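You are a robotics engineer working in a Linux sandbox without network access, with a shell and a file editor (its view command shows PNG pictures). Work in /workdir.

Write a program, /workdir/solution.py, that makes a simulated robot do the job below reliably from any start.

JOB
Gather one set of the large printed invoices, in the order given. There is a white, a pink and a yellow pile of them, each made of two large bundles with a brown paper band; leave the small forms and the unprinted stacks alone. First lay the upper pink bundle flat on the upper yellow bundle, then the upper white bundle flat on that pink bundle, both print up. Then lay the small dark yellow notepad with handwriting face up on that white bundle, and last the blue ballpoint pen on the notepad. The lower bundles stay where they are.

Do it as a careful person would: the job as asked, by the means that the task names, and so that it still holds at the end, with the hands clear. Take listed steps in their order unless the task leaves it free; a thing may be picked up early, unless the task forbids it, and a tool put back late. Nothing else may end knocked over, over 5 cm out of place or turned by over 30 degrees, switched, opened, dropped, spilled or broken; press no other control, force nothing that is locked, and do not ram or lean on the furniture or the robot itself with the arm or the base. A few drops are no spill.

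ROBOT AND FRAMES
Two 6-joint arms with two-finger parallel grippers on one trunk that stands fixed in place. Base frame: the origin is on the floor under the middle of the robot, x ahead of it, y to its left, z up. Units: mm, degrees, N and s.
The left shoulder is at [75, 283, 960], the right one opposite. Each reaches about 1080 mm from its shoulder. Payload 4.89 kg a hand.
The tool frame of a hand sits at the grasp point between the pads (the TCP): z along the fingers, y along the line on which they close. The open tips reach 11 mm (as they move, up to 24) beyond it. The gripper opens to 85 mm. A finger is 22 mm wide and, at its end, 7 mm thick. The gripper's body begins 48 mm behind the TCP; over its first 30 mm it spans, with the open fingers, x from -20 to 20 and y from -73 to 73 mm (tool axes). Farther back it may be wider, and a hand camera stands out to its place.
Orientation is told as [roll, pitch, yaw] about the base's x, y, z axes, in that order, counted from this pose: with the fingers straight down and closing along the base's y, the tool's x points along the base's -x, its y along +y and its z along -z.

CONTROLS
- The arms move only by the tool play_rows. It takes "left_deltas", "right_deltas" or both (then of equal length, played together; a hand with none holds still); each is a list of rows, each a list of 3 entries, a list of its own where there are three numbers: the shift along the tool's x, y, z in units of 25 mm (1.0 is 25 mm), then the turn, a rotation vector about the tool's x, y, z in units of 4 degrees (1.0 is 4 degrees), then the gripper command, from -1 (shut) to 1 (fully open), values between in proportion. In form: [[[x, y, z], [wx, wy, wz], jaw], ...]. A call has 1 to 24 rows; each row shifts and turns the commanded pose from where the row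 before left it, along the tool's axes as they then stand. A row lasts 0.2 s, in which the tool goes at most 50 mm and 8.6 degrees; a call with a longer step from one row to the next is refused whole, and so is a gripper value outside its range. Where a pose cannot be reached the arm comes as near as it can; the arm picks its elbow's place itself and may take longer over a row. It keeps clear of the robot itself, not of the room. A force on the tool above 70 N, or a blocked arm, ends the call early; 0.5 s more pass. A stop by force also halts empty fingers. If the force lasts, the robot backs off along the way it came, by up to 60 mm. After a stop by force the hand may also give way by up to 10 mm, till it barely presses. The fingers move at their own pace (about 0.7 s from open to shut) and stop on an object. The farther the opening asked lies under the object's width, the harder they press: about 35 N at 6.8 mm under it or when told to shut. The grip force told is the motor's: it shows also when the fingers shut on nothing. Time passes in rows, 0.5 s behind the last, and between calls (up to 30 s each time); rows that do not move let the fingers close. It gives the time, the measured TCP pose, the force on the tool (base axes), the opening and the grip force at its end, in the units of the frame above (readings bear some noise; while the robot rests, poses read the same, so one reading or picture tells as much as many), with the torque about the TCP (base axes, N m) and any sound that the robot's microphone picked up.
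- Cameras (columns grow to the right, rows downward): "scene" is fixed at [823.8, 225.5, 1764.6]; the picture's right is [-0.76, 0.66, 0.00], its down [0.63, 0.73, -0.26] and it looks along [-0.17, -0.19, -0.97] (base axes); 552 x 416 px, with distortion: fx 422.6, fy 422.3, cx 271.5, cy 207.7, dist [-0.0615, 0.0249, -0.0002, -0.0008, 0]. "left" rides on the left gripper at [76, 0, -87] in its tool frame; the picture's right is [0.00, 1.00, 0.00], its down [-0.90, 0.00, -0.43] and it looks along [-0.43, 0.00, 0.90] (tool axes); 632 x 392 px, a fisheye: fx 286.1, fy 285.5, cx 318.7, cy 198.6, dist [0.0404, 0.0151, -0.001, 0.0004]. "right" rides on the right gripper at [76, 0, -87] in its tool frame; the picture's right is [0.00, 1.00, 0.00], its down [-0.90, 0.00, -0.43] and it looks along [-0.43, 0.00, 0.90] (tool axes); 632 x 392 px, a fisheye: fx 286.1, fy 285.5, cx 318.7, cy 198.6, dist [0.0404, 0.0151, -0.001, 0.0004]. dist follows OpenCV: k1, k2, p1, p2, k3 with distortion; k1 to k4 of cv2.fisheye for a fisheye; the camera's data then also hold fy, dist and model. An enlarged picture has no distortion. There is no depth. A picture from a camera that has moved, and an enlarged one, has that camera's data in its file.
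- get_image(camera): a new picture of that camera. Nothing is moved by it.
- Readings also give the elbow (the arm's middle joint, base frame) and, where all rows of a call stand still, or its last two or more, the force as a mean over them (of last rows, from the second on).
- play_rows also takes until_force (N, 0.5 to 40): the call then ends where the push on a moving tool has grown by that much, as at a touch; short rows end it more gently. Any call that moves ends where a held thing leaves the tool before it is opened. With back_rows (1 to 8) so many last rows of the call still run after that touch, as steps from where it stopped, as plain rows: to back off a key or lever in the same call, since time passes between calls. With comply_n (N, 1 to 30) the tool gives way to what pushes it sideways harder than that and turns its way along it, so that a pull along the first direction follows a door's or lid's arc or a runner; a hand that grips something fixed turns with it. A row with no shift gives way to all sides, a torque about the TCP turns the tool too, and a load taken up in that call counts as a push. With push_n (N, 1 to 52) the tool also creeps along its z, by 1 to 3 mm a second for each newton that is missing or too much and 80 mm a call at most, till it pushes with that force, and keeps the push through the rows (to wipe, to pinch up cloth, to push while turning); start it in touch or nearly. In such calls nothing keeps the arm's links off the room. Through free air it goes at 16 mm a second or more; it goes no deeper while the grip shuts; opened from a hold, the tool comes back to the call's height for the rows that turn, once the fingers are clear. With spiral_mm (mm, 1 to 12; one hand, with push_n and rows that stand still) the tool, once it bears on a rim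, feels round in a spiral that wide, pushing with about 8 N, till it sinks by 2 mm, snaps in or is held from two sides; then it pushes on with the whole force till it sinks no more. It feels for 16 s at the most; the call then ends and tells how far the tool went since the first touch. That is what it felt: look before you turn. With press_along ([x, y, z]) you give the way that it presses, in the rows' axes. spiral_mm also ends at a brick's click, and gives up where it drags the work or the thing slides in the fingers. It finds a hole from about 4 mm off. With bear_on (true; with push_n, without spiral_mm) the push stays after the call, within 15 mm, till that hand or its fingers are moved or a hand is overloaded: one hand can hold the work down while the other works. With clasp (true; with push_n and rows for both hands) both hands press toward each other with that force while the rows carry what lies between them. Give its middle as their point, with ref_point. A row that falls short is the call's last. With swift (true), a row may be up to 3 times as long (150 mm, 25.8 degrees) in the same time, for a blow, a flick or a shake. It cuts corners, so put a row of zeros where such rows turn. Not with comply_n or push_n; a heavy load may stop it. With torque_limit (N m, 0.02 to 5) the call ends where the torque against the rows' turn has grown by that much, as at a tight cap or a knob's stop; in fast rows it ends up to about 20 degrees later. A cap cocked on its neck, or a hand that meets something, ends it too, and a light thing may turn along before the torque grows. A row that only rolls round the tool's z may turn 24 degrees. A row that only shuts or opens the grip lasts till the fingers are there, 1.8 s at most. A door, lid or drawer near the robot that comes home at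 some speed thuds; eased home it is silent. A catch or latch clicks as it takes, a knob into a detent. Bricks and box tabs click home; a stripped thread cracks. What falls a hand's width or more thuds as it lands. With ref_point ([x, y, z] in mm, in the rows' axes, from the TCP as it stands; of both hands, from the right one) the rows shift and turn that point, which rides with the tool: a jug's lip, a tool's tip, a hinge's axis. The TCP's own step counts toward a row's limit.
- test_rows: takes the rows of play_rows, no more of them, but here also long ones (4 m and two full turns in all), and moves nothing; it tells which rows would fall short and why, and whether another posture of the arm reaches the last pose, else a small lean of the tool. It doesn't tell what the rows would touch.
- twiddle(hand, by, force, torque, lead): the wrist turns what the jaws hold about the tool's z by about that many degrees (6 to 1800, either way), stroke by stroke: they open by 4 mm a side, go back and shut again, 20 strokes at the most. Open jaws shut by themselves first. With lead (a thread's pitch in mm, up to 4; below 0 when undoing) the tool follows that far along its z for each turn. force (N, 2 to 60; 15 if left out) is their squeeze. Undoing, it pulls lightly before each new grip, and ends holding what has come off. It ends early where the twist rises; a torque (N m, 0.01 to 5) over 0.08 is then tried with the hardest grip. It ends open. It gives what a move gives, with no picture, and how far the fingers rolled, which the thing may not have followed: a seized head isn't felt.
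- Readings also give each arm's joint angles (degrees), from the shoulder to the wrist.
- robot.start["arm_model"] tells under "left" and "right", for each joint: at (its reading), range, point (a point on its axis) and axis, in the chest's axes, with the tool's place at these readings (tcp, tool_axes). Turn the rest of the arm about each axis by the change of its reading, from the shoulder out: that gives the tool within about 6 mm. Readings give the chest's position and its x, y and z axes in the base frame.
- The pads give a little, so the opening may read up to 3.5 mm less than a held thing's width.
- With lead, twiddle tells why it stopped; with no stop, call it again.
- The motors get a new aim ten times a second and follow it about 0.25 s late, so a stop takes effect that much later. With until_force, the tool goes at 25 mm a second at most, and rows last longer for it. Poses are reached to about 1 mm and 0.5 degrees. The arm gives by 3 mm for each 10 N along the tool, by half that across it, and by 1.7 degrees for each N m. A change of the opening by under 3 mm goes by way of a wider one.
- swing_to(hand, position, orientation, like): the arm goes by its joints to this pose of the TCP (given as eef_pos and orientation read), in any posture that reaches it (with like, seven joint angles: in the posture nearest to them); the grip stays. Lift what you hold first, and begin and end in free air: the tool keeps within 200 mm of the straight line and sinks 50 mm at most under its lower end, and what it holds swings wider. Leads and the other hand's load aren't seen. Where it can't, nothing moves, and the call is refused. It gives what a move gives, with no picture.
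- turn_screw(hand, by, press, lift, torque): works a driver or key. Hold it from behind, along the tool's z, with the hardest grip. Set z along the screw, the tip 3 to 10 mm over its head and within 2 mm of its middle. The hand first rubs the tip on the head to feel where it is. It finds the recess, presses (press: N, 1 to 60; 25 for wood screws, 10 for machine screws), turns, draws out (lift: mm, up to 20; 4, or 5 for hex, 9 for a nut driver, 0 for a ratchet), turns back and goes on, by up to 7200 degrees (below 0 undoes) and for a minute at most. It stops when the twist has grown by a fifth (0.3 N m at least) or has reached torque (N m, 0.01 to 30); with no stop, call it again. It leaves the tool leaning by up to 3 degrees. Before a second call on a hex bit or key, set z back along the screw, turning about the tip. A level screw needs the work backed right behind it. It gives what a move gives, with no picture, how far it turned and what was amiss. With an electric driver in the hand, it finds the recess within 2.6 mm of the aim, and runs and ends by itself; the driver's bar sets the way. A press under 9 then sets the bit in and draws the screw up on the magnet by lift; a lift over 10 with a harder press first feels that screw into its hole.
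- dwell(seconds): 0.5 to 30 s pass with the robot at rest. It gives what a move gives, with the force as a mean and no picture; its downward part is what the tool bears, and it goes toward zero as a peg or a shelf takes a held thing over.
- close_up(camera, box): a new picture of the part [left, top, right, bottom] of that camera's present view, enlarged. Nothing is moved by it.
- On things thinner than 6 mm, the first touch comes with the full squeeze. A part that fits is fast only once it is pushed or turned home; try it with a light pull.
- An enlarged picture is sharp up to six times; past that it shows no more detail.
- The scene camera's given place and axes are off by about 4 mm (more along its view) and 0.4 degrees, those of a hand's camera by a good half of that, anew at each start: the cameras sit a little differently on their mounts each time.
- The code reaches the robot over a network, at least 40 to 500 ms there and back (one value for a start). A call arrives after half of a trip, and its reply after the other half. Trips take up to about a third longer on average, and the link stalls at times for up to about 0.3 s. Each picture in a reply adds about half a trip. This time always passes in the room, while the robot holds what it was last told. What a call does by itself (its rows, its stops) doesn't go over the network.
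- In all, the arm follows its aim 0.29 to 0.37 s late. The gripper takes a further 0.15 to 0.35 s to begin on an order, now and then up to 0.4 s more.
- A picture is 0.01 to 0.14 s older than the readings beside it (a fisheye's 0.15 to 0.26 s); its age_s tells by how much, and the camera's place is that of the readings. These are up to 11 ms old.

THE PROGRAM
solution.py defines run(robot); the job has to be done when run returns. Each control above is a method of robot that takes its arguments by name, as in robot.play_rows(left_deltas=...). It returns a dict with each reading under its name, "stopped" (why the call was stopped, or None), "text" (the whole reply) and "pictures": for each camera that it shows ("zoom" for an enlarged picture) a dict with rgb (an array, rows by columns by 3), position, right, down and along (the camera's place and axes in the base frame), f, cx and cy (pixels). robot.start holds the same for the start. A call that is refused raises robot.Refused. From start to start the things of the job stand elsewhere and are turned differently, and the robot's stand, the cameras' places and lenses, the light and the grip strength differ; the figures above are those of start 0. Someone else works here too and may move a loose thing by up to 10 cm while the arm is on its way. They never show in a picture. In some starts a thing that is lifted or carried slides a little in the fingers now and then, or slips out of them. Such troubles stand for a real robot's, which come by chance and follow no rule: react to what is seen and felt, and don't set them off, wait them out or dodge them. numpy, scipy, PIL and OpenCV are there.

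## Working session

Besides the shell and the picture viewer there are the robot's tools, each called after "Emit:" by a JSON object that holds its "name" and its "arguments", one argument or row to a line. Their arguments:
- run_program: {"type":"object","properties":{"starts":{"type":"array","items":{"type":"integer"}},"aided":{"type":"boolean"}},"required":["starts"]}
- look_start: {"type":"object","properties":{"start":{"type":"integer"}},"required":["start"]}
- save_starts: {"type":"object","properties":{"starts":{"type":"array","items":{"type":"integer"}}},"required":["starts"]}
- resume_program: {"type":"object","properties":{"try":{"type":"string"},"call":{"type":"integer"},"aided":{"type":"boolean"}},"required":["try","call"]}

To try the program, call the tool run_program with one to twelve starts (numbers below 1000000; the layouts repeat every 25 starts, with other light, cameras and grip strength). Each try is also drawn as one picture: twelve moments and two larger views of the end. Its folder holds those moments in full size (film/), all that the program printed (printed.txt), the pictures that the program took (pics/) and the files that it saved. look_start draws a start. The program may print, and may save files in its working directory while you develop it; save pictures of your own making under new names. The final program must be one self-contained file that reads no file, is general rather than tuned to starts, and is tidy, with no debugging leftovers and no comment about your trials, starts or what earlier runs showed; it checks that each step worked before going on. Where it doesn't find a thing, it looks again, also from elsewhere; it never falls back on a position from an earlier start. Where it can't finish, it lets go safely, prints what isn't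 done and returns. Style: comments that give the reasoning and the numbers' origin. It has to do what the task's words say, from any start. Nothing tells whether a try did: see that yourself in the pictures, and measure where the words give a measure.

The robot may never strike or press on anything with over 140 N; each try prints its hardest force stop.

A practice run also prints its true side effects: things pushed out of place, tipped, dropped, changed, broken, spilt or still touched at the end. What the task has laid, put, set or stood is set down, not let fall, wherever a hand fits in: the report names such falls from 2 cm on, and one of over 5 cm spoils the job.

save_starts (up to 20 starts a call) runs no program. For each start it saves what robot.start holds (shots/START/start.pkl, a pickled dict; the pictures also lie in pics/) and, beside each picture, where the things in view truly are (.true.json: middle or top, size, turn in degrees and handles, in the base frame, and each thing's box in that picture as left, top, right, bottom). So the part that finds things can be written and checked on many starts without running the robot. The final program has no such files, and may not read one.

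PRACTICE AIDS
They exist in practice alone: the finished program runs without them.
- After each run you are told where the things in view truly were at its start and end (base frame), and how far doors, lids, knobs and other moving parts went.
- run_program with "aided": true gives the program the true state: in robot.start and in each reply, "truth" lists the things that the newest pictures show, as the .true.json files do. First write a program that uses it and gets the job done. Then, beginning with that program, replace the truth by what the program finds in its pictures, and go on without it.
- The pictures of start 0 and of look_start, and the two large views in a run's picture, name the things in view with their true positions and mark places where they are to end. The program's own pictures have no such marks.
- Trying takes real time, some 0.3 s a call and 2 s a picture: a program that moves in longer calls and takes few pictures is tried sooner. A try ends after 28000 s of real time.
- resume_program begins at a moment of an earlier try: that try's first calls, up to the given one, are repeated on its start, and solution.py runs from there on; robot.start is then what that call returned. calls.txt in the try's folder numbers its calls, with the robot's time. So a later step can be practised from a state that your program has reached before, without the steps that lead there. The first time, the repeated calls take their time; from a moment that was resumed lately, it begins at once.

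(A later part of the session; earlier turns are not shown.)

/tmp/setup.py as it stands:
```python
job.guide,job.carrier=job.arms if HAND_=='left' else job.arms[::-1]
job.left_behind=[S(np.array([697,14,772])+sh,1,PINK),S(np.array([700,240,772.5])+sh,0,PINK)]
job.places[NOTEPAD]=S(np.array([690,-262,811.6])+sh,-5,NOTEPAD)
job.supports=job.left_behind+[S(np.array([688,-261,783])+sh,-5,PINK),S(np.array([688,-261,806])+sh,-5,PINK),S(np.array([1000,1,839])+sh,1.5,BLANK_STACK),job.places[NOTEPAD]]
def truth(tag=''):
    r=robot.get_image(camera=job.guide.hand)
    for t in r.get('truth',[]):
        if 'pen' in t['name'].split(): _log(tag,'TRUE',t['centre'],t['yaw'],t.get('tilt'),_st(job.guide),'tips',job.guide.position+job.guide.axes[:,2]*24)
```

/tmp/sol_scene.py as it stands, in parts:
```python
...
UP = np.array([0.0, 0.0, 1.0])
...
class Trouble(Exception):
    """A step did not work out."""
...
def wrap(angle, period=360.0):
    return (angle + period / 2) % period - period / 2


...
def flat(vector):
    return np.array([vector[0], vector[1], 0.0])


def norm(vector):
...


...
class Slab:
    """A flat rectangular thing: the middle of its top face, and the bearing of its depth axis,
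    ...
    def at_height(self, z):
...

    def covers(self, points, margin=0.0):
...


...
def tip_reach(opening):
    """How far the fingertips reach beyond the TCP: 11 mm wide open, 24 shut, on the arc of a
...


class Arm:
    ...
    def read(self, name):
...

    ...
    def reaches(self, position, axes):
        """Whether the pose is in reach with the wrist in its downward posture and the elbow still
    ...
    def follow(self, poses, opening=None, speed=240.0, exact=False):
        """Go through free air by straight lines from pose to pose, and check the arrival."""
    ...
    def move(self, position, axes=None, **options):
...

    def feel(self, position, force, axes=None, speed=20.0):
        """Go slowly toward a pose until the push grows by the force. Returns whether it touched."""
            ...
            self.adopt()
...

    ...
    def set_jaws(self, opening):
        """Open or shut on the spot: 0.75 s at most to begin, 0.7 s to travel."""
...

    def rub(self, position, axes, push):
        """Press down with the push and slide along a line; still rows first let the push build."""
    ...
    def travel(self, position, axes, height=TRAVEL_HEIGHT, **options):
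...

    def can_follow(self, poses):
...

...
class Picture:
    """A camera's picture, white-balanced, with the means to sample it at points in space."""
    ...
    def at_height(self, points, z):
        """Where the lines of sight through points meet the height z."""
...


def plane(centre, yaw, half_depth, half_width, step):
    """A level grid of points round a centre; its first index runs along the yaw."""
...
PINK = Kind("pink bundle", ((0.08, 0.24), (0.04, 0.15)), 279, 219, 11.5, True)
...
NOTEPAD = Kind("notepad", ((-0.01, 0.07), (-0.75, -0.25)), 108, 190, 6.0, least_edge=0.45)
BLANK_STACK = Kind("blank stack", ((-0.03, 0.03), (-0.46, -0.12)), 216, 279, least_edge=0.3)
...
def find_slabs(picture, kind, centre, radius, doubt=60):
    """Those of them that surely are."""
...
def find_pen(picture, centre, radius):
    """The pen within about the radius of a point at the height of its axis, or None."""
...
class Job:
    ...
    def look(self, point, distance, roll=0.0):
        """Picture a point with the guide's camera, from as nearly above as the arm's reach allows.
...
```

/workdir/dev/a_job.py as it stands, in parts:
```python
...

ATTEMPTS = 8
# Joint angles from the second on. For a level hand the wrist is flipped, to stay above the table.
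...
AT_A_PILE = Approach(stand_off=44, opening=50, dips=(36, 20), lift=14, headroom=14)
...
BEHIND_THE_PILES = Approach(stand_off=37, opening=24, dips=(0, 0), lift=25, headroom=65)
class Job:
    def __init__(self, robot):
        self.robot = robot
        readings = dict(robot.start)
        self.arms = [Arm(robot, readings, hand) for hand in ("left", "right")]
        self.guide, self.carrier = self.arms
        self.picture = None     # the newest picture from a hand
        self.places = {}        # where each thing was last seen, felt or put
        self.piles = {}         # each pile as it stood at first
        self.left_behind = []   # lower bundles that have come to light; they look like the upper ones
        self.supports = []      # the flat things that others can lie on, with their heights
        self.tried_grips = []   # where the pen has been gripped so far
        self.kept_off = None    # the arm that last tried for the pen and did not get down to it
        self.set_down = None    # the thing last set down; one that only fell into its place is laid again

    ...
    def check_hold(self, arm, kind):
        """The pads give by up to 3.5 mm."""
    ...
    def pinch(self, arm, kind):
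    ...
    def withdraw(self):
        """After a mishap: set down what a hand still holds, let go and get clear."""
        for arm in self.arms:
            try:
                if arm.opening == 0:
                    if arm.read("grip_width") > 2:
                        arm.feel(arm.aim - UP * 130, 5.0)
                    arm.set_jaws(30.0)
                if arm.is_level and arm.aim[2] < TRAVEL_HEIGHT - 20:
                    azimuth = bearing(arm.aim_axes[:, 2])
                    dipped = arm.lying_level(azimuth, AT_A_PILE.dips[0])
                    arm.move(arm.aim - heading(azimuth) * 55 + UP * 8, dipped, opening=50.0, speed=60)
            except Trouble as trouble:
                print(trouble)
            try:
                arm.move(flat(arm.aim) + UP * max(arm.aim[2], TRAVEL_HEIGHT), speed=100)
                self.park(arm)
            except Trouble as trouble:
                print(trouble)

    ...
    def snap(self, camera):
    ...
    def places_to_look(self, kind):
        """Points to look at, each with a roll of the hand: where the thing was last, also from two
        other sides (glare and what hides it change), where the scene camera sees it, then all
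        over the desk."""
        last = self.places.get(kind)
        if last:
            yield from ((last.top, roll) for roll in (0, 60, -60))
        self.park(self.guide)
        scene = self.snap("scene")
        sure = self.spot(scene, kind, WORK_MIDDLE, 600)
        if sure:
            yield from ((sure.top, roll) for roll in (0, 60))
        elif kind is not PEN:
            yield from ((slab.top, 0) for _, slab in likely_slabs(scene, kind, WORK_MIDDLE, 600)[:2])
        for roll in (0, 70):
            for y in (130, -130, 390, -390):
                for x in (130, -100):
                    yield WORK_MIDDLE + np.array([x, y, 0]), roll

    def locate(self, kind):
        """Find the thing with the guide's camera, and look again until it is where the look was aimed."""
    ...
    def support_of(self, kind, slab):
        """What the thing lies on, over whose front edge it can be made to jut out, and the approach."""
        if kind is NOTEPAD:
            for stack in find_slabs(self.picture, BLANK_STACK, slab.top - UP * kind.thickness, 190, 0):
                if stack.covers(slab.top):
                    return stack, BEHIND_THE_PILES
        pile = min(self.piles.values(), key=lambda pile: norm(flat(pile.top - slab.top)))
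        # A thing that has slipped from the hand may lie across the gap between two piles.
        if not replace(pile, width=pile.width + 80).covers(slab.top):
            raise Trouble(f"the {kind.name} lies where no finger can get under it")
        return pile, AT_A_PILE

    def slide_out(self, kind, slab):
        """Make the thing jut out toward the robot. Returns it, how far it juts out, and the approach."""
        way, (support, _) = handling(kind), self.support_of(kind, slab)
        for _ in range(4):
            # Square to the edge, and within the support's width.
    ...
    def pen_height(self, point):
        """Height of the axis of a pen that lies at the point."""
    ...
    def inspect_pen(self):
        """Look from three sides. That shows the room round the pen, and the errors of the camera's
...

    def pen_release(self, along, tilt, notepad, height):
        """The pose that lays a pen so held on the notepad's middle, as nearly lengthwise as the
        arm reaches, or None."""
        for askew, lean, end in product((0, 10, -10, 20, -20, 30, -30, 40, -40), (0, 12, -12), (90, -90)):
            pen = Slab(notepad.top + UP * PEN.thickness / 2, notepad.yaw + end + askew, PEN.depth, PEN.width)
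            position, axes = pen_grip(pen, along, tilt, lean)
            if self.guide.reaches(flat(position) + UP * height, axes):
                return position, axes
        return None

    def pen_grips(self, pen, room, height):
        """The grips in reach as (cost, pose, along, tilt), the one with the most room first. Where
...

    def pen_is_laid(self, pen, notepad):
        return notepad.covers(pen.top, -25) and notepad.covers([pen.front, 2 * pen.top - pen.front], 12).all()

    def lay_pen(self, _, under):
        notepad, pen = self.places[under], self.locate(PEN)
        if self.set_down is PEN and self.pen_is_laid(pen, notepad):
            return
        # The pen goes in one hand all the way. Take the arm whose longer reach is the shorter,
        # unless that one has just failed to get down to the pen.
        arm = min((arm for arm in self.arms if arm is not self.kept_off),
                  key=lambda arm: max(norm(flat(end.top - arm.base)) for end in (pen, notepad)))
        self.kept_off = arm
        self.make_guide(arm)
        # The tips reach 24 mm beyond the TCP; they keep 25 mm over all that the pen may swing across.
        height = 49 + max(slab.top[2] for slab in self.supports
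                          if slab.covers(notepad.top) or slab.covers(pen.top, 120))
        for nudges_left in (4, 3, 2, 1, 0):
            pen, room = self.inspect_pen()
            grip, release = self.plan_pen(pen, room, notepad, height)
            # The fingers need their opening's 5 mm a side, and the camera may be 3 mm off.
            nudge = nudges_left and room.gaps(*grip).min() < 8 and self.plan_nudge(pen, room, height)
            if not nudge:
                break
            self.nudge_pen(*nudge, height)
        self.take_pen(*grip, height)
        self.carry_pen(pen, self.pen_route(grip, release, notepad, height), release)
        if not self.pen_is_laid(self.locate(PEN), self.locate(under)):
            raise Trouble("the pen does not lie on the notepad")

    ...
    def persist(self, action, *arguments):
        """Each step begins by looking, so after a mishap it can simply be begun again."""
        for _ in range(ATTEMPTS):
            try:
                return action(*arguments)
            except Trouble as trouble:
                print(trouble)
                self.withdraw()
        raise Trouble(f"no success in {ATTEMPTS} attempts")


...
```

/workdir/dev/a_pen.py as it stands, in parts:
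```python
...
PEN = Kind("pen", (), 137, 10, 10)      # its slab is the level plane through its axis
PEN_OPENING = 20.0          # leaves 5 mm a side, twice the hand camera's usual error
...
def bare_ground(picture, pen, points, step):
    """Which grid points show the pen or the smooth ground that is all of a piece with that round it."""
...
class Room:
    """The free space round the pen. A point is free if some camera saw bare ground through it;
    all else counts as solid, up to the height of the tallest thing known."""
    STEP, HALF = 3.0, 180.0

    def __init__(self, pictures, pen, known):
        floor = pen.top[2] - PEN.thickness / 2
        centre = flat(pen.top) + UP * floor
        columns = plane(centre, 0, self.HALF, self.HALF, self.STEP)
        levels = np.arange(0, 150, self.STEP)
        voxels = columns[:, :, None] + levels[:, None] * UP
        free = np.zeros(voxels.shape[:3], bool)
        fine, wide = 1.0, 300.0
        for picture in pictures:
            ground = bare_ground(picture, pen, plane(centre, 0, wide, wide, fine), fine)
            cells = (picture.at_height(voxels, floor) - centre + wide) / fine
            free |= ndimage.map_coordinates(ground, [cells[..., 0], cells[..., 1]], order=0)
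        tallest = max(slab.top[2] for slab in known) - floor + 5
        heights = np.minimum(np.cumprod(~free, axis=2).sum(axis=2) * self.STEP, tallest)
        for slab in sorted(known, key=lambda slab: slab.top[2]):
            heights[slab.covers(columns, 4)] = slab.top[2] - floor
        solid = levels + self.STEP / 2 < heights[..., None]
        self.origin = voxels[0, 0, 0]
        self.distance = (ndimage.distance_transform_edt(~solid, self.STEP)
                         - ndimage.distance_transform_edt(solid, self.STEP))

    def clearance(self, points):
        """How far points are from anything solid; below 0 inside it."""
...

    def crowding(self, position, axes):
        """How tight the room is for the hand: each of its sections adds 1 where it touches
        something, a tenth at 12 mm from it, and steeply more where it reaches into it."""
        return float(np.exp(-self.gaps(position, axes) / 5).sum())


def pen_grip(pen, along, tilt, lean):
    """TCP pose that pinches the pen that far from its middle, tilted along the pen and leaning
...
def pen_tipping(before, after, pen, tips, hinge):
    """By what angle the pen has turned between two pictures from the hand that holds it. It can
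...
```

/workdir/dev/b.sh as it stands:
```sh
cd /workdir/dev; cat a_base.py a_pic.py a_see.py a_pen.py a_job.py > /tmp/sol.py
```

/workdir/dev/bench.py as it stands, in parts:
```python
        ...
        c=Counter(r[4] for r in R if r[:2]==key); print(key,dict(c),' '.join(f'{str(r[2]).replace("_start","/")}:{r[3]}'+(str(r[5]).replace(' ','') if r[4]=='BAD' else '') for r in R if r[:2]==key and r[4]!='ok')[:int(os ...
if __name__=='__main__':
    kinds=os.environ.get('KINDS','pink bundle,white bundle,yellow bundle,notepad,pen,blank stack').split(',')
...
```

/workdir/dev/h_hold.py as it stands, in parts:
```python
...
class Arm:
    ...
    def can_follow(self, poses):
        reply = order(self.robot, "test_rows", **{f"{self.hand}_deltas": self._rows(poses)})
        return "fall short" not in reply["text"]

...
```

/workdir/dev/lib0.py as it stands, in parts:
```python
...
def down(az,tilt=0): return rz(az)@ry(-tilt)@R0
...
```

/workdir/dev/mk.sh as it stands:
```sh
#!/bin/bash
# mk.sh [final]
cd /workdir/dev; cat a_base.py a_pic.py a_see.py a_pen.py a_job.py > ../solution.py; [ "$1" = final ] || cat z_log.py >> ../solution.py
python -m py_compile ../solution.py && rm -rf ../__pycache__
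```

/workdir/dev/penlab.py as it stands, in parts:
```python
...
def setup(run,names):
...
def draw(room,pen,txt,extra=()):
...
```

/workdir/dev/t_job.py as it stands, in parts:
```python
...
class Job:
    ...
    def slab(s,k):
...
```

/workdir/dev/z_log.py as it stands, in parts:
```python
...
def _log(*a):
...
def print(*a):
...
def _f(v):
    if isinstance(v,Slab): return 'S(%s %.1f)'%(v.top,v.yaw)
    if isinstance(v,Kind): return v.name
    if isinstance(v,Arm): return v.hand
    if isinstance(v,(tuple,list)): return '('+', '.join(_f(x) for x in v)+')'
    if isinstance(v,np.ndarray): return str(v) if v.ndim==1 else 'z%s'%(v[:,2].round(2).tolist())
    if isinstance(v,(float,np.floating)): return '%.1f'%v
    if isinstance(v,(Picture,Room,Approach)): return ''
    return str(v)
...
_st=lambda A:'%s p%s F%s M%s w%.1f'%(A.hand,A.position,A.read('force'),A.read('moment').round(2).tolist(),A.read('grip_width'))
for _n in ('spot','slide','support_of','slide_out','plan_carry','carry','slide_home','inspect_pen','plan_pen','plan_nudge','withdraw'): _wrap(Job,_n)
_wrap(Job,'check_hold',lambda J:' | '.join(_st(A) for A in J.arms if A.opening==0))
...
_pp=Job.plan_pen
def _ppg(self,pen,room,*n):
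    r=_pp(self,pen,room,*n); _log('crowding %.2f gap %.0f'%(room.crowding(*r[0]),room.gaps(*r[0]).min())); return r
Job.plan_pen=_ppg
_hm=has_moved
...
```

```bash
cd /workdir/dev; sh b.sh; ls ../runs/031_start157/pics | grep png | sed -n 24,75p | tr '\n' ' '; cat > /tmp/q.py <<'EOF'
import sys; sys.path.insert(0,'/workdir/dev')
from penlab import *
run='031_start157'
names=sorted(f[:-4] for f in os.listdir(f'../runs/{run}/pics') if f.endswith('.png') and not f.startswith('000'))
shots=[(int(l.split()[0]),float(l.split()[1])) for l in open(f'../runs/{run}/calls.txt') if 'get_image' in l]
for n,(c,t) in zip(names,shots):
    if c<146 or c>330: continue
    P=Picture(pic(run,n),True); p=find_pen(P,np.array([1010,140,765.8]),100)
    print(c,n,p and (p.top.round(0),round(p.yaw)))
EOF
python /tmp/q.py
```

```text
161_right.png 166_right.png 171_right.png 173_scene.png 175_right.png 181_left.png 183_left.png 186_left.png 195_left.png 197_left.png 200_left.png 203_left.png 213_left.png 215_left.png 219_left.png 229_left.png 231_left.png 234_left.png 244_left.png 246_left.png 250_left.png 260_left.png 265_right.png 267_right.png 271_right.png 278_right.png 283_left.png 285_left.png 288_left.png 298_left.png 300_left.png 304_left.png 313_left.png 315_left.png 319_left.png 328_left.png 330_left.png 334_left.png 343_left.png 345_left.png 347_left.png 351_left.png 361_left.png 365_right.png 368_right.png 370_right.png 373_right.png 383_right.png 385_right.png 390_left.png 392_left.png 395_left.png 147 181_left (array([974., 133., 766.]), 0)
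149 183_left (array([975., 132., 766.]), 0)
152 186_left (array([975., 135., 766.]), 0)
160 195_left (array([1042.,  132.,  766.]), 0)
162 197_left (array([1042.,  132.,  766.]), 0)
164 200_left (array([1044.,  130.,  766.]), 0)
167 203_left (array([1044.,  133.,  766.]), 0)
176 213_left (array([1039.,  131.,  766.]), 0)
178 215_left (array([1040.,  129.,  766.]), 0)
181 219_left (array([1041.,  132.,  766.]), 0)
190 229_left (array([1033.,  133.,  766.]), 1)
192 231_left (array([1035.,  131.,  766.]), 1)
195 234_left (array([1036.,  134.,  766.]), 0)
204 244_left (array([1031.,  132.,  766.]), 1)
206 246_left (array([1033.,  129.,  766.]), 1)
209 250_left (array([1032.,  132.,  766.]), 1)
219 260_left (array([1031.,  132.,  766.]), 1)
223 265_right (array([1037.,  134.,  766.]), -1)
225 267_right None
229 271_right (array([1034.,  131.,  766.]), 1)
235 278_right (array([1038.,  134.,  766.]), -1)
240 283_left (array([1031.,  133.,  766.]), 1)
242 285_left (array([1032.,  130.,  766.]), 1)
245 288_left (array([1032.,  132.,  766.]), 1)
254 298_left (array([1026.,  132.,  766.]), 1)
256 300_left (array([1028.,  130.,  766.]), 1)
259 304_left (array([1028.,  133.,  766.]), 1)
268 313_left (array([1021.,  129.,  766.]), 1)
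270 315_left (array([1022.,  128.,  766.]), 1)
273 319_left (array([1024.,  131.,  766.]), 1)
282 328_left (array([1011.,  128.,  766.]), 1)
284 330_left (array([1012.,  126.,  766.]), 1)
287 334_left (array([1013.,  129.,  766.]), 1)
296 343_left (array([979., 127., 766.]), 2)
298 345_left (array([978., 127., 766.]), 2)
300 347_left (array([980., 125., 766.]), 2)
303 351_left (array([980., 128., 766.]), 2)
313 361_left (array([978., 127., 766.]), 2)
317 365_right None
319 368_right (array([982., 126., 766.]), 1)
321 370_right None
324 373_right (array([982., 126., 766.]), 1)
```

```bash
cd /workdir/dev
grep -h 'plan_nudge\|inspect_pen' ../runs/024_start7/log.txt | cut -c1-200
cp a_job.py /tmp/a_job_pre.py; cp a_pen.py /tmp/a_pen_pre.py
python - <<'EOF'
import re
s=open('a_job.py').read()
def rep(a,b):
    global s
    assert s.count(a)==1,(s.count(a),a)
    s=s.replace(a,b)
rep('ATTEMPTS = 8','ATTEMPTS = 10')
rep('''        self.places = {}        # where each thing was last seen, felt or put
''','''        self.rolls = [0, 60, -60]       # of the hand for looking; glare and what hides a thing change with them
        self.places = {}        # where each thing was last seen, felt or put
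''')
rep('''        """Points to look at, each with a roll of the hand: where the thing was last, also from two
        other sides (glare and what hides it change), where the scene camera sees it, then all
        over the desk."""
        last = self.places.get(kind)
        if last:
            yield from ((last.top, roll) for roll in (0, 60, -60))
''','''        """Points to look at, each with a roll of the hand: where the thing was last, where the scene
        camera sees it, then all over the desk."""
        last = self.places.get(kind)
        if last:
            yield from ((last.top, roll) for roll in self.rolls)
''')
rep('''            yield from ((sure.top, roll) for roll in (0, 60))
''','''            yield from ((sure.top, roll) for roll in self.rolls)
''')
rep('''        if kind is NOTEPAD:
            for stack in find_slabs(self.picture, BLANK_STACK, slab.top - UP * kind.thickness, 190, 0):
                if stack.covers(slab.top):
                    return stack, BEHIND_THE_PILES
        pile = min(self.piles.values(), key=lambda pile: norm(flat(pile.top - slab.top)))
        # A thing that has slipped from the hand may lie across the gap between two piles.
        if not replace(pile, width=pile.width + 80).covers(slab.top):
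            raise Trouble(f"the {kind.name} lies where no finger can get under it")
        return pile, AT_A_PILE
''','''        pile = min(self.piles.values(), key=lambda pile: norm(flat(pile.top - slab.top)))
        # A thing that has slipped from the hand may lie across the gap between two piles.
        if replace(pile, width=pile.width + 80).covers(slab.top):
            return pile, AT_A_PILE
        if kind is NOTEPAD:
            for stack in find_slabs(self.picture, BLANK_STACK, slab.top - UP * kind.thickness, 190, 0):
                if stack.covers(slab.top):
                    return stack, BEHIND_THE_PILES
        raise Trouble(f"the {kind.name} lies where no finger can get under it")
''')
rep('''                self.withdraw()
        raise Trouble(f"no success''','''                self.withdraw()
                self.rolls.append(self.rolls.pop(0))        # in case the view was misleading
        raise Trouble(f"no success''')
rep('''        """Each step begins by looking, so after a mishap it can simply be begun again."""
''','''        """Each step begins by looking, so after a mishap it can simply be begun again."""
        self.rolls.sort(key=abs)
''')

a=s.index('    def pen_release(self'); b=s.index('    def pen_is_laid(')
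s=s[:a]+'''    def pen_grips(self, pen, room, height, choices):
        """The choices that are in reach, the one with the most room first. Where there is room
        anyway, an upright grip near the middle is preferred, and one that has not failed before."""
        grips = []
        for end, along, tilt, lean in choices:
            position, axes = pen_grip(replace(pen, yaw=pen.yaw + end), along, tilt, lean)
            if self.guide.reaches(flat(position) + UP * height, axes):
                gaps = room.gaps(position, axes)
                cost = crowding(gaps) + 0.003 * abs(along) + 0.002 * abs(tilt) + 0.002 * lean ** 2
                cost += sum(np.exp(-norm(position - tried) / 12) for tried in self.tried_grips) / 4
                grips.append(Grip(cost, gaps.min(), position, axes, along, tilt))
        return sorted(grips, key=lambda grip: grip.cost)

    def cost_after(self, stroke, pen, room, height, choices):
        """What the best of the choices would cost, with the pen moved by the stroke."""
        grips = self.pen_grips(replace(pen, top=pen.top + stroke), room, height, choices)
        return grips[0].cost + 0.002 * norm(stroke) if grips else np.inf

    def stroke_gap(self, position, axes, stroke, room, height):
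        """The least clearance of the hand through a stroke; below 0 if that is out of reach."""
        if not all(self.guide.reaches(flat(end) + UP * height, axes) for end in (position, position + stroke)):
            return -1.0
        return min(room.gaps(point, axes).min() for point in np.linspace(position, position + stroke, 9))

    def pen_press(self, pen, stroke, room, height):
        """The pose with the most room for pressing on the pen through a stroke, or None. Turned
        across the pen, the hand is 40 mm wide, not 130, so it gets in close beside a wall. A hand
        that leans far touches with a finger's hard back, which can roll the pen but not drag it."""
        # Aside, the pen rolls half as far as the finger goes, so it begins ahead of the fingertip's middle.
        crest = pen.top + UP * PEN.thickness - pen.side * (stroke @ pen.side) / 5
        most = 35 if abs(stroke @ pen.axis) < 1 else 10
        presses = []
        for end, tilt, lean in product((90, -90), (-10, 0, 10), range(-most, most + 1, 5)):
            position, axes = pen_grip(replace(pen, top=crest, yaw=pen.yaw + end), 0, tilt, lean)
            gap = self.stroke_gap(position, axes, stroke, room, height)
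            if gap > 0:
                presses.append((0.1 * (abs(lean) + abs(tilt)) - min(gap, 12), (position, axes)))
        return min(presses, key=lambda press: press[0])[1] if presses else None

    def plan_nudge(self, pen, room, height):
        """The stroke under the fingertips that leads to the best grip of any sort, up to 20 mm aside
        and 120 mm lengthwise, with the pose for pressing; or None where none promises a better one."""
        plans = [(self.cost_after(0, pen, room, height, ALL_GRIPS) - 0.1, None)]
        for along, aside in product(range(-120, 121, 40), range(-20, 21, 10)):
            stroke = pen.axis * along + pen.side * aside
            # It may graze a wall.
            press = room.sweep(pen, stroke) >= 3 and self.pen_press(pen, stroke, room, height)
            if press:
                plans.append((self.cost_after(stroke, pen, room, height, ALL_GRIPS), (*press, stroke)))
        return min(plans, key=lambda plan: plan[0])[1]

    def nudge_pen(self, position, axes, stroke, height):
        """Move the pen under the shut fingertips. It is 10 mm thick: a touch 5 mm early is
        something else, and 8 mm late the fingers have missed it."""
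        arm = self.guide
        arm.travel(flat(position) + UP * height, axes, height, opening=4.0, exact=True)
        if arm.feel(position - UP * 10, 2.5, speed=25) and -8 < arm.position[2] - position[2] < 5:
            arm.aim = flat(position) + UP * arm.position[2]
            arm.rub(arm.aim + stroke, axes, 4.0)
        arm.move(flat(arm.aim) + UP * height, speed=60)

    def plan_tow(self, pen, room, height):
        """Any grip that has room, and the stroke from there to where a firm grip has the most; or None.
        The pen stays on its level or climbs onto a lower bundle. It may hang from such a grip, so the
        gripped end leads, and at a climb the rest follows in its track and slides up over the edge."""
        goals = []
        for along, aside in product(range(-280, 281, 20), range(-30, 31, 10)):
            stroke = pen.axis * along + pen.side * aside
            # It must come to lie 15 mm from any drop.
            rise = min(self.pen_height(pen.top + stroke + pen.axis * end * (PEN.depth / 2 + 15) + pen.side * side * 15)
                       for end, side in product((-1, 1), repeat=2)) - pen.top[2]
            climbs = 0 < rise < PINK.thickness + 4 and abs(aside) <= abs(along) / 5
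            if (abs(rise) < 1 or climbs) and room.sweep(pen, stroke, rise + 3) >= 7:
                goals.append((self.cost_after(stroke + UP * rise, pen, room, height, FIRM_GRIPS), stroke, rise))
        grips = [grip for grip in self.pen_grips(pen, room, height, ALL_GRIPS) if grip.gap >= 5]
        now = self.cost_after(0, pen, room, height, FIRM_GRIPS)
        for (cost, stroke, rise), grip in product(sorted(goals, key=lambda goal: goal[0])[:30], grips[:100]):
            if (cost < now - 0.1 and (grip.tips - pen.top) @ stroke > -norm(stroke)
                    and self.stroke_gap(grip.position + UP * (rise + 3), grip.axes, stroke, room, height) >= 4):
                return grip, stroke, rise
        return None

    def tow_pen(self, pen, grip, stroke, rise, height):
        """Draw the pen along 6 mm over the ground, and leave it where it gets to."""
        arm = self.guide
        self.take_pen(grip, height)
        arm.move(arm.aim + UP * (rise + 6), speed=25)
        arm.feel(arm.aim + stroke, 3.0, speed=25)
        self.places[PEN] = replace(pen, top=pen.top + flat(arm.position - grip.position) + UP * rise)
        self.set_pen_down(flat(arm.aim) + UP * grip.position[2])

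    def take_pen(self, grip, height):
        arm = self.guide
        self.tried_grips.append(grip.position)
        arm.travel(flat(grip.position) + UP * height, grip.axes, height, opening=PEN_OPENING, exact=True)
        arm.feel(grip.position - UP * 5, 3.0, speed=25)
        if arm.position[2] > grip.position[2] + 5:
            raise Trouble("the fingers do not get down to the pen")
        self.kept_off = None
        # The lower finger of a leaning hand rises as it shuts by 5 mm; the hand follows it down.
        arm.aim = flat(grip.position) + UP * (arm.position[2] - 5 * abs(grip.axes[2, 1]))
        self.pinch(arm, PEN)

    def set_pen_down(self, position):
        arm = self.guide
        if not arm.feel(position - UP * 8, 2.5, speed=12):
            raise Trouble("there is nothing under the pen to set it on")
        arm.aim = arm.aim + UP      # eases the push, so that the opening fingers do not scrape
        arm.set_jaws(PEN_OPENING)
        arm.move(arm.aim + UP * 60, speed=60)

    def pen_release(self, grip, notepad, height):
        """The pose that lays a pen so held on the notepad's middle, as nearly lengthwise as the
        arm reaches, or None."""
        for askew, lean, end in product((0, 10, -10, 20, -20, 30, -30, 40, -40), (0, 12, -12), (90, -90)):
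            pen = Slab(notepad.top + UP * PEN.thickness / 2, notepad.yaw + end + askew, PEN.depth, PEN.width)
            position, axes = pen_grip(pen, grip.along, grip.tilt, lean)
            if self.guide.reaches(flat(position) + UP * height, axes):
                return position, axes
        return None

    def plan_pen(self, grips, notepad, height):
        """The first of the grips from which the arm gets to the notepad, the way there, and the release.
        The way leads up, over the flat piles to 250 mm beside the notepad, and from there down a slope.
        A pen that slips on it lands where it can be picked up, and does not fall far onto the stack."""
        arm = self.guide
        for grip in grips[:200]:
            release = self.pen_release(grip, notepad, height)
            if release:
                start, (position, axes) = (grip.position, grip.axes), release
                beside = position + notepad.side * np.clip((grip.position - position) @ notepad.side, -250, 250)
                route = arm.route(start, (flat(beside) + UP * height, axes), height) + [(position + UP * 10, axes)]
                if arm.can_follow(arm.route((arm.aim, arm.aim_axes), start, height) + route):
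                    return grip, route, position
        raise Trouble("the hand cannot reach both the pen and the notepad")

    def carry_pen(self, pen, grip, route, release, height):
        """Bring the pen to the notepad and set it down. It weighs too little to be felt, so the
        camera checks that it stays level: a hanging end would plough the stack away. At 9 degrees
        an end hangs 17 mm low at most, half the room that the slope leaves it."""
        arm, (lift, *over, slope) = self.guide, route
        self.take_pen(grip, height)
        gripped, position, axes = self.snap(arm.hand), arm.position, arm.axes
        tips = position + axes[:, 2] * tip_reach(PEN.width)
        try:
            for poses, speed in (([lift], 60), (over, 130)):
                arm.follow(poses, speed=speed)
                self.check_hold(arm, PEN)
                if abs(pen_tipping(gripped, self.snap(arm.hand), pen, tips, axes[:, 1])) >= 9:
                    raise Trouble("the pen has tipped in the fingers")
            arm.move(*slope, speed=130, exact=True)
            self.check_hold(arm, PEN)
            self.set_pen_down(release)
        finally:
            middle = arm.position + arm.axes @ axes.T @ (pen.top - position)
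            self.places[PEN] = replace(pen, top=flat(middle) + UP * self.pen_height(middle))
        self.set_down = PEN

'''+s[b:]
a=s.index('        for nudges_left in'); b=s.index('        if not self.pen_is_laid(self.locate(PEN), self.locate(under))')
s=s[:a]+'''        # Work it out into the open until there is room for a firm grip; failing that, any grip must do.
        for moves_left in range(7, -1, -1):
            pen, room = self.inspect_pen()
            # The fingers need their opening's 5 mm a side, and the camera may be 3 mm off.
            firm = [grip for grip in self.pen_grips(pen, room, height, FIRM_GRIPS) if grip.gap >= 8]
            if firm or not moves_left:
                break
            if tow := self.plan_tow(pen, room, height):
                self.tow_pen(pen, *tow, height)
            elif nudge := self.plan_nudge(pen, room, height):
                self.nudge_pen(*nudge, height)
            else:
                break
        grips = firm + self.pen_grips(pen, room, height, ALL_GRIPS)
        self.carry_pen(pen, *self.plan_pen(grips, notepad, height), height)
'''+s[b:]
open('a_job.py','w').write(s)

s=open('a_pen.py').read()
rep("STEP, HALF = 3.0, 180.0","STEP, HALF = 3.0, 360.0")
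rep('''        fine, wide = 1.0, 300.0
        for picture in pictures:
            ground = bare_ground(picture, pen, plane(centre, 0, wide, wide, fine), fine)
            cells = (picture.at_height(voxels, floor) - centre + wide) / fine
''','''        for picture in pictures:
            ground = bare_ground(picture, pen, plane(centre, 0, self.HALF, self.HALF, 1.0), 1.0)
            cells = picture.at_height(voxels, floor) - centre + self.HALF
''')
rep('''    def crowding(self, position, axes):
        """How tight the room is for the hand: each of its sections adds 1 where it touches
        something, a tenth at 12 mm from it, and steeply more where it reaches into it."""
        return float(np.exp(-self.gaps(position, axes) / 5).sum())
''','''    def sweep(self, pen, stroke, lift=0.0):
        """The least clearance of the pen's axis through a stroke, once that is under way."""
        axis = plane(pen.top + UP * lift, pen.yaw, PEN.depth / 2, 0, 5.0)
        return self.clearance(axis + np.linspace(0.4, 1, 7)[:, None] * stroke).min()


def crowding(gaps):
    """How tight the room is for the hand: each of its sections adds 1 where it touches
    something, a tenth at 12 mm from it, and steeply more where it reaches into it."""
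    return float(np.exp(-gaps / 5).sum())


# Ways to pinch the pen, as (end, along, tilt, lean); see pen_grip. Only a grip at its middle with
# the pads' ends nearly level is firm; off the middle its weight turns it in the pads' corners.
# Beyond 40 mm from the middle a pad may pinch the conical tip and shoot the pen away; beyond a
# lean of 12 degrees the upper finger would no longer reach below the pen's widest part.
FIRM_GRIPS = list(product((0, 180), (0,), range(-20, 21, 5), (0, 6, -6)))
ALL_GRIPS = list(product((0, 180), range(-40, 41, 8), range(-40, 41, 5), (0, 6, -6, 12, -12)))


@dataclass
class Grip:
    """One such way, rated for a pen where it lies: its least clearance, and the TCP's pose."""
    cost: float
    gap: float
    position: np.ndarray
    axes: np.ndarray
    along: float
    tilt: float

    @property
    def tips(self):
        return self.position + self.axes[:, 2] * tip_reach(PEN.width)
''')
open('a_pen.py','w').write(s)

s=open('z_log.py').read()
rep("'plan_pen','plan_nudge','withdraw'","'plan_nudge','plan_tow','withdraw'")
rep("    if isinstance(v,Kind): return v.name\n","    if isinstance(v,Kind): return v.name\n    if isinstance(v,Grip): return 'G(c%.2f gap%.0f %s al%d tilt%d lean%.0f)'%(v.cost,v.gap,v.position,v.along,v.tilt,np.degrees(np.arcsin(v.axes[2,1])))\n")
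a=s.index('def _ppg'); b=s.index('Job.plan_pen=_ppg')
s=s[:a]+"def _ppg(self,*n):\n    r=_pp(self,*n); _log('plan_pen',_f(r[0]),_f(r[1][-1])); return r\n"+s[b:]
open('z_log.py','w').write(s)
EOF
sh b.sh; cat b.sh
```

```text
487 inspect_pen () -> (S([913.8  16.8 765.8] -80.0), ) 
487 plan_nudge (S([913.8  16.8 765.8] -80.0), , 888.0) -> None 
536 inspect_pen () -> (S([914.4  17.3 765.8] -79.7), ) 
536 plan_nudge (S([914.4  17.3 765.8] -79.7), , 888.0) -> None 
594 inspect_pen () -> (S([913.8  17.1 765.8] -80.0), ) 
594 plan_nudge (S([913.8  17.1 765.8] -80.0), , 888.0) -> None 
643 inspect_pen () -> (S([914.4  17.3 765.8] -79.7), ) 
643 plan_nudge (S([914.4  17.3 765.8] -79.7), , 888.0) -> None 
706 inspect_pen () -> (S([915.7  17.5 765.8] -81.0), ) 
706 plan_nudge (S([915.7  17.5 765.8] -81.0), , 888.0) -> None 
755 inspect_pen () -> (S([916.4  17.9 765.8] -81.0), ) 
755 plan_nudge (S([916.4  17.9 765.8] -81.0), , 888.0) -> ([  1.  121.7   0. ], [907.7  20.5 798.3], z[0.2, -0.14, -0.97]) 
797 inspect_pen () -> (S([920.5  58.4 765.8] -86.0), ) 
797 plan_nudge (S([920.5  58.4 765.8] -86.0), , 888.0) -> ([-2.8 39.9  0. ], [915.5  69.1 799.2], z[0.2, -0.4, -0.89]) 
834 inspect_pen () -> (S([920.3  77.1 765.8] -86.0), ) 
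834 plan_nudge (S([920.3  77.1 765.8] -86.0), , 888.0) -> ([-2.8 39.9  0. ], [915.5  85.3 799.1], z[0.2, -0.32, -0.93]) 
870 inspect_pen () -> (S([920.5  95.4 765.8] -86.0), ) 
cd /workdir/dev; cat a_base.py a_pic.py a_see.py a_pen.py a_job.py > /tmp/sol.py
```

```bash
cd /workdir/dev; python - <<'EOF'
s=open('a_job.py').read()
def rep(a,b):
    global s
    assert s.count(a)==1,(s.count(a),a)
    s=s.replace(a,b)
rep('''so it gets in close beside a wall. A hand
        that leans far touches with a finger's hard back, which can roll the pen but not drag it."""''','''so it gets in close beside a wall. Leaning
        by over 25 degrees it has only a finger's edge on the pen, enough to roll it but not to drag it."""''')
rep("else 10\n","else 25\n")
a=s.index('    def plan_nudge('); b=s.index('    def nudge_pen(')
s=s[:a]+'''    def plan_nudge(self, pen, room, height):
        """The stroke under the fingertips that leads toward the best grip of any sort, with the pose
        for pressing; or None where none promises a better one. Rolling the pen aside is sure, but a
        fingertip's width allows only 20 mm at a time. Dragging it lengthwise is the last resort."""
        plans = [(self.cost_after(0, pen, room, height, ALL_GRIPS) - 0.1, None)]
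        for along, aside in [*product((0,), range(-40, 41, 10)), *product((-120, -80, -40, 40, 80, 120), (-20, 0, 20))]:
            shift, stroke = (pen.axis * along + pen.side * way for way in (aside, np.clip(aside, -20, 20)))
            press = room.sweep(pen, shift) >= 3 and self.pen_press(pen, stroke, room, height)   # it may graze a wall
            if press:
                plans.append((self.cost_after(shift, pen, room, height, ALL_GRIPS) + bool(along), (*press, stroke)))
        return min(plans, key=lambda plan: plan[0])[1]

'''+s[b:]
rep("        arm.set_jaws(PEN_OPENING)\n","        arm.set_jaws(30.0)\n")
open('a_job.py','w').write(s)
EOF
sh b.sh; cat > p1.py <<'EOF'
# offline: what the new pen planner does at each logged inspection.  p1.py run[:k] ...
from penlab import *
def inspections(run):
    names=sorted(f[:-4] for f in os.listdir(f'../runs/{run}/pics') if f.endswith('.png') and not f.startswith('000'))
    calls=[l.split()[3] for l in open(f'../runs/{run}/calls.txt')]; out=[]; k=0
    for a,b in zip(calls,calls[1:]):
        if a=='get_image':
            k+=1
            if b=='test_rows': out.append(names[k-3:k])
    return out
G=lambda v:'G(c%.2f gap%.0f al%d tilt%d lean%.0f)'%(v.cost,v.gap,v.along,v.tilt,np.degrees(np.arcsin(v.axes[2,1])))
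def one(a):
    run,k=a; names=inspections(run)[k]; t0=time.time()
    try: job,pen,room,pad=setup(run,names)
    except Exception as e: return f'{run} {k} setup failed {e}',None
    t1=time.time(); H=888.; extra=[]
    f=job.pen_grips(pen,room,H,FIRM_GRIPS); al=job.pen_grips(pen,room,H,ALL_GRIPS)
    firm=[g for g in f if g.gap>=8]
    s=f'{run}:{k} L{int(run.split("start")[1])%25} {job.guide.hand[0]} pen {pen.top[:2].round(0)} {pen.yaw:.0f} '
    if firm: s+='FIRM '+G(firm[0])
    else:
        s+=f'(firm {f[0].gap:.0f}) ' if f else '(firm -) '
        tow=job.plan_tow(pen,room,H)
        if tow:
            g,st,rise=tow; goal=replace(pen,top=pen.top+st+UP*rise); extra=[goal]
            s+=f'TOW {G(g)} {st[:2].round(0)} rise {rise:.0f} then '+G(job.pen_grips(goal,room,H,FIRM_GRIPS)[0])
        else:
            n=job.plan_nudge(pen,room,H); s+='any '+(G(al[0]) if al else '-')
            if n: s+=f' NUDGE {n[2][:2].round(0)} z{n[1][:,2].round(2)}'; extra=[replace(pen,top=pen.top+n[2])]
            else: s+=' NOTHING'
    return s+f' [{t1-t0:.0f}+{time.time()-t1:.0f}s]',cv2.resize(draw(room,pen,f'{run}:{k}',extra),None,fx=.5,fy=.5,interpolation=3)
if __name__=='__main__':
    jobs=[]
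    for a in sys.argv[1:]:
        run,_,k=a.partition(':'); run=run.replace('/','_start')
        jobs+=[(run,j) for j in (range(len(inspections(run))) if k=='*' else map(int,(k or '0').split(',')))]
    with Pool(2) as p: R=p.map(one,jobs,1)
    for s,_ in R: print(s)
    ims=[i for _,i in R if i is not None][:12]; ims+=[ims[0]*0]*(-len(ims)%4)
    cv2.imwrite('v.png',np.vstack([np.hstack(ims[i:i+4]) for i in range(0,len(ims),4)])[...,::-1])
EOF
time python p1.py 031/150 031/151 031/152 031/153 031/154 031/155 031/156 031/157 031/159 025/83 025/84 013/40
```

```text
031_start150:0 L0 l pen [876. 247.] 95 (firm 4) TOW G(c0.34 gap15 al24 tilt-10 lean0) [ -8. -21.] rise 0 then G(c0.66 gap7 al0 tilt-15 lean0) [3+2s]
031_start151:0 L1 l pen [936. 218.] -182 (firm -7) TOW G(c0.39 gap15 al-40 tilt35 lean0) [-180.   -4.] rise 12 then G(c0.68 gap2 al0 tilt0 lean0) [3+1s]
031_start152:0 L2 l pen [878. 134.] -179 (firm -12) any G(c2.30 gap-2 al-40 tilt35 lean-12) NUDGE [-0. 20.] z[-0.08 -0.18 -0.98] [3+5s]
031_start153:0 L3 l pen [860. 229.] 90 (firm -1) any G(c1.37 gap-0 al-32 tilt0 lean6) NUDGE [20. -0.] z[ 0.   -0.5  -0.87] [3+8s]
031_start154:0 L4 l pen [934. 152.] 171 (firm -6) TOW G(c0.39 gap12 al-40 tilt35 lean0) [-179.   17.] rise 12 then G(c0.68 gap2 al0 tilt0 lean0) [2+1s]
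031_start155:0 L5 l pen [940. 211.] 177 (firm -6) TOW G(c0.53 gap12 al-40 tilt35 lean0) [-200.   10.] rise 12 then G(c0.68 gap2 al0 tilt0 lean0) [2+1s]
031_start156:0 L6 l pen [822. 213.] 74 (firm -5) TOW G(c0.57 gap15 al-40 tilt-5 lean12) [ 1. 41.] rise 0 then G(c0.19 gap12 al0 tilt-10 lean0) [2+1s]
031_start157:0 L7 l pen [975. 133.] 0 (firm -15) any G(c1.54 gap3 al-40 tilt35 lean-12) NUDGE [ 0. 20.] z[ 0.25 -0.17 -0.95] [2+4s]
031_start159:0 L9 l pen [927. 184.] -2 (firm -3) any G(c1.59 gap4 al-40 tilt35 lean-12) NUDGE [ 1. 20.] z[ 0.08 -0.18 -0.98] [3+4s]
025_start83:0 L8 l pen [923. 257.] 90 (firm -3) TOW G(c0.49 gap11 al40 tilt0 lean6) [ -0. -20.] rise 0 then G(c0.54 gap10 al0 tilt-15 lean6) [3+2s]
025_start84:0 L9 l pen [929. 182.] -2 (firm -5) TOW G(c0.74 gap6 al-40 tilt35 lean-6) [-180.    6.] rise 12 then G(c0.68 gap2 al0 tilt0 lean0) [2+1s]
013_start40:0 L15 l pen [922. 214.] 74 (firm -9) TOW G(c0.59 gap16 al32 tilt-10 lean-12) [ 1. 41.] rise 0 then G(c0.20 gap12 al0 tilt-10 lean0) [2+1s]
real	0m32.931s
user	0m55.585s
sys	0m5.268s
```

View /workdir/dev/v.png

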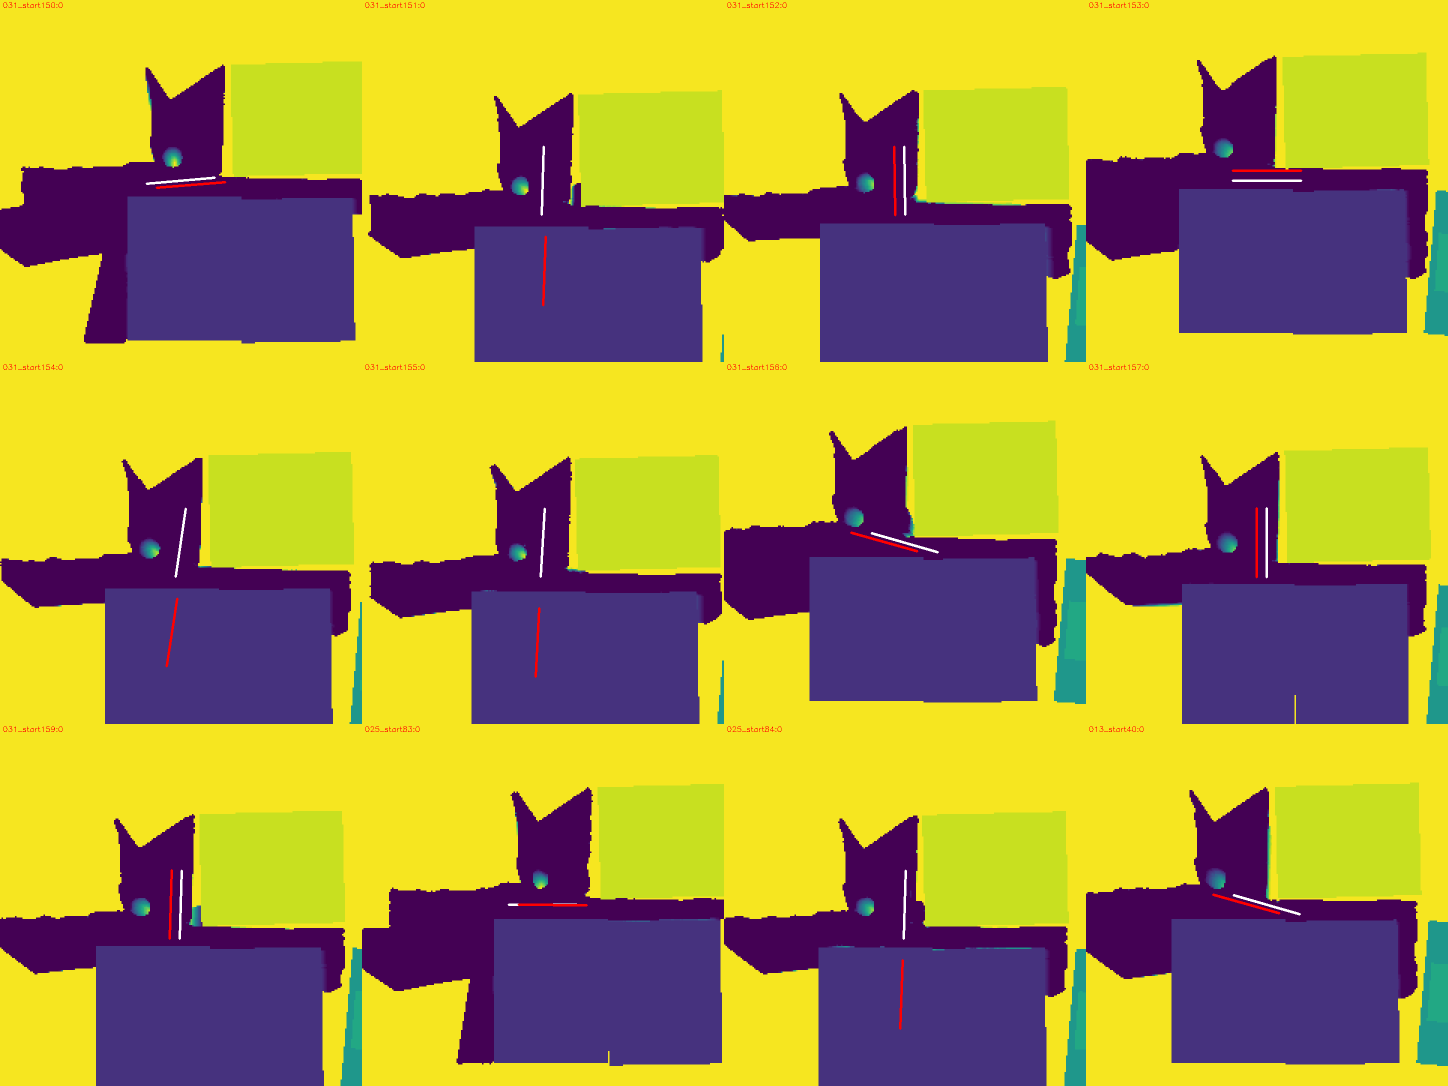

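```bash
cd /workdir/dev; awk '{if(p=="get_image"&&$4=="test_rows"&&!d){print NR; d=1}; p=$4}' ../runs/031_start152/calls.txt; sed -n 145,170p ../runs/031_start152/calls.txt | awk '{printf "%s:%s:%s ", $1,$2, $4}'
(echo "HAND_='left'"; cat /tmp/setup.py; cat <<'EOF'
job.places[PEN]=Slab(np.array([879.,136,766.]),0,137,10)
arm=job.guide; H=888.
for k in range(6):
    pen,room=job.inspect_pen(); truth()
    if [g for g in job.pen_grips(pen,room,H,FIRM_GRIPS) if g.gap>=8]: break
    try:
        if tow:=job.plan_tow(pen,room,H): job.tow_pen(pen,*tow,H)
        elif nudge:=job.plan_nudge(pen,room,H): job.nudge_pen(*nudge,H)
    except Trouble as t: _log(t); job.withdraw()
def true_pen():
    r=robot.get_image(camera=job.guide.hand)
    t=[t for t in r['truth'] if 'pen' in t['name'].split()][0]
    return replace(pen,top=np.array([*t['centre'][:2],pen.top[2]]),yaw=t['yaw']+180)
for along,tilt in [(0,0),(-40,35),(0,0),(-32,0),(0,20),(0,0),(-40,35),(-32,0),(0,0),(0,20)]:
    job.look(pen.top,250); p=true_pen(); p=replace(p,yaw=wrap(p.yaw,180))
    g=Grip(0,0,*pen_grip(p,along,tilt,0),along,tilt); _log('TRIAL',along,tilt)
    try:
        job.take_pen(g,H); truth('pinched')
        arm.move(flat(arm.aim)+UP*H,speed=60); truth('lifted')
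        arm.move(arm.aim+[0,-60,0],speed=130); arm.move(arm.aim+[0,60,0],speed=130); truth('moved')
        arm.move(g.position+UP*10,speed=100); job.set_pen_down(g.position); _log('HELD')
    except Trouble as t:
        _log('LOST',t); arm.set_jaws(30.); arm.move(flat(arm.aim)+UP*930)
EOF
) > /tmp/body5.py; python mkres.py 152 /tmp/body5.py
```

```text
150
145:385.6:play_rows 146:386.0:get_image 147:392.2:play_rows 148:393.5:play_rows 149:393.9:get_image 150:395.9:test_rows 151:405.0:play_rows 152:406.9:play_rows 153:408.4:play_rows 154:413.7:play_rows 155:416.6:play_rows 156:419.9:play_rows 157:424.7:play_rows 158:425.2:get_image 159:430.0:play_rows 160:430.4:get_image 161:436.8:play_rows 162:438.1:play_rows 163:438.7:get_image 164:440.8:test_rows 165:450.9:play_rows 166:452.9:play_rows 167:454.5:play_rows 168:459.7:play_rows 169:462.7:play_rows 170:466.2:play_rows 
```

Emit:
{"name": "resume_program", "arguments": {
  "try": "031_start152",
  "call": 143,
  "aided": true
}}

```text
start 152: the program ran to its end; ended at 843 s after 199 calls; force stops 0; side effects: none; picture: runs/039_start152/film.png
truly, at the start (base frame, mm): banded pink invoice bundle 01257 middle [646.0, -37.0, 777.0], turned -89.0 degrees; banded yellow invoice bundle 01257 middle [638.0, -313.0, 777.0], turned -96.0 degrees; banded white invoice bundle 01257 middle [652.0, 191.0, 778.0], turned -90.0 degrees; yellow notepad middle [875.0, 1.0, 842.0], turned -90.0 degrees; blue ballpoint pen middle [879.0, 136.0, 766.0], turned 1.0 degrees; banded yellow invoice bundle 01401 middle [639.0, -312.0, 766.0], turned -96.0 degrees; banded white invoice bundle 01401 middle [650.0, 190.0, 766.0], turned -90.0 degrees; banded pink invoice bundle 01401 middle [647.0, -36.0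, 766.0], turned -89.0 degrees; small clear cup middle [872.0, 212.0, 778.0], turned -90.0 degrees; gathered invoice stack middle [655.0, -568.0, 784.0], turned -96.0 degrees; face-down pink sheet 01248 middle [662.0, -574.0, 793.0], its own corners [[513.0, -668.0, 793.0], [533.0, -453.0, 793.0], [811.0, -480.0, 793.0], [790.0, -695.0, 793.0]], 100% lying open; gathered invoice stack middle [648.0, -562.0, 768.0], turned -97.0 degrees; face-down yellow sheet 01249 middle [666.0, -597.0, 794.0], its own corners [[506.0, -671.0, 794.0], [554.0, -461.0, 793.0], [826.0, -523.0, 793.0], [777.0, -734.0, 792.0]], 100% lying open; face-down pink sheet 01249 middle [653.0, -603.0, 794.0], its own corners [[493.0, -677.0, 794.0], [541.0, -467.0, 794.0], [813.0, -529.0, 794.0], [764.0, -740.0, 792.0]], 100% lying open; green rag middle [956.0, 380.0, 776.0], its own corners [[857.0, 519.0, 763.0], [865.0, 246.0, 761.0], [1063.0, 266.0, 761.0], [1056.0, 509.0, 761.0]], 56% lying open; grey card box lid middle [948.0, -144.0, 809.0], turned -91.0 degrees
truly, at the end (base frame, mm): banded pink invoice bundle 01257 middle [639.0, -312.0, 788.0], turned -95.0 degrees; banded yellow invoice bundle 01257 middle [639.0, -313.0, 777.0], turned -95.0 degrees; banded white invoice bundle 01257 middle [640.0, -311.0, 800.0], turned -95.0 degrees; yellow notepad middle [644.0, -311.0, 809.0], turned -96.0 degrees; blue ballpoint pen middle [694.0, 146.0, 777.0], turned 1.0 degrees; banded white invoice bundle 01401 middle [650.0, 190.0, 766.0], turned -90.0 degrees; banded pink invoice bundle 01401 middle [647.0, -36.0, 766.0], turned -89.0 degrees; small clear cup middle [872.0, 212.0, 778.0], turned -90.0 degrees; taped paper box middle [956.0, 9.0, 789.0], turned -92.0 degrees; blank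 yellow paper stack middle [952.0, -50.0, 836.0], turned -88.0 degrees; white paper stack middle [949.0, -54.0, 825.0], turned -89.0 degrees; grey rag middle [982.0, 331.0, 762.0], its own corners [[900.0, 388.0, 761.0], [919.0, 253.0, 761.0], [1069.0, 275.0, 762.0], [1041.0, 411.0, 761.0]], 92% lying open; blank white slip stack middle [622.0, -759.0, 776.0], turned -98.0 degrees; green rag middle [956.0, 380.0, 776.0], its own corners [[857.0, 519.0, 763.0], [865.0, 246.0, 761.0], [1063.0, 266.0, 761.0], [1056.0, 509.0, 761.0]], 56% lying open; topmost face-down pink sheet 01250 middle [671.0, -670.0, 794.0], its own corners [[509.0, -741.0, 793.0], [562.0, -532.0, 795.0], [832.0, -599.0, 794.0], [780.0, -809.0, 790.0]], 100% lying open; face-down yellow sheet 01250 middle [670.0, -669.0, 794.0], its own corners [[509.0, -740.0, 793.0], [561.0, -531.0, 795.0], [832.0, -598.0, 794.0], [780.0, -808.0, 790.0]], 100% lying open
```

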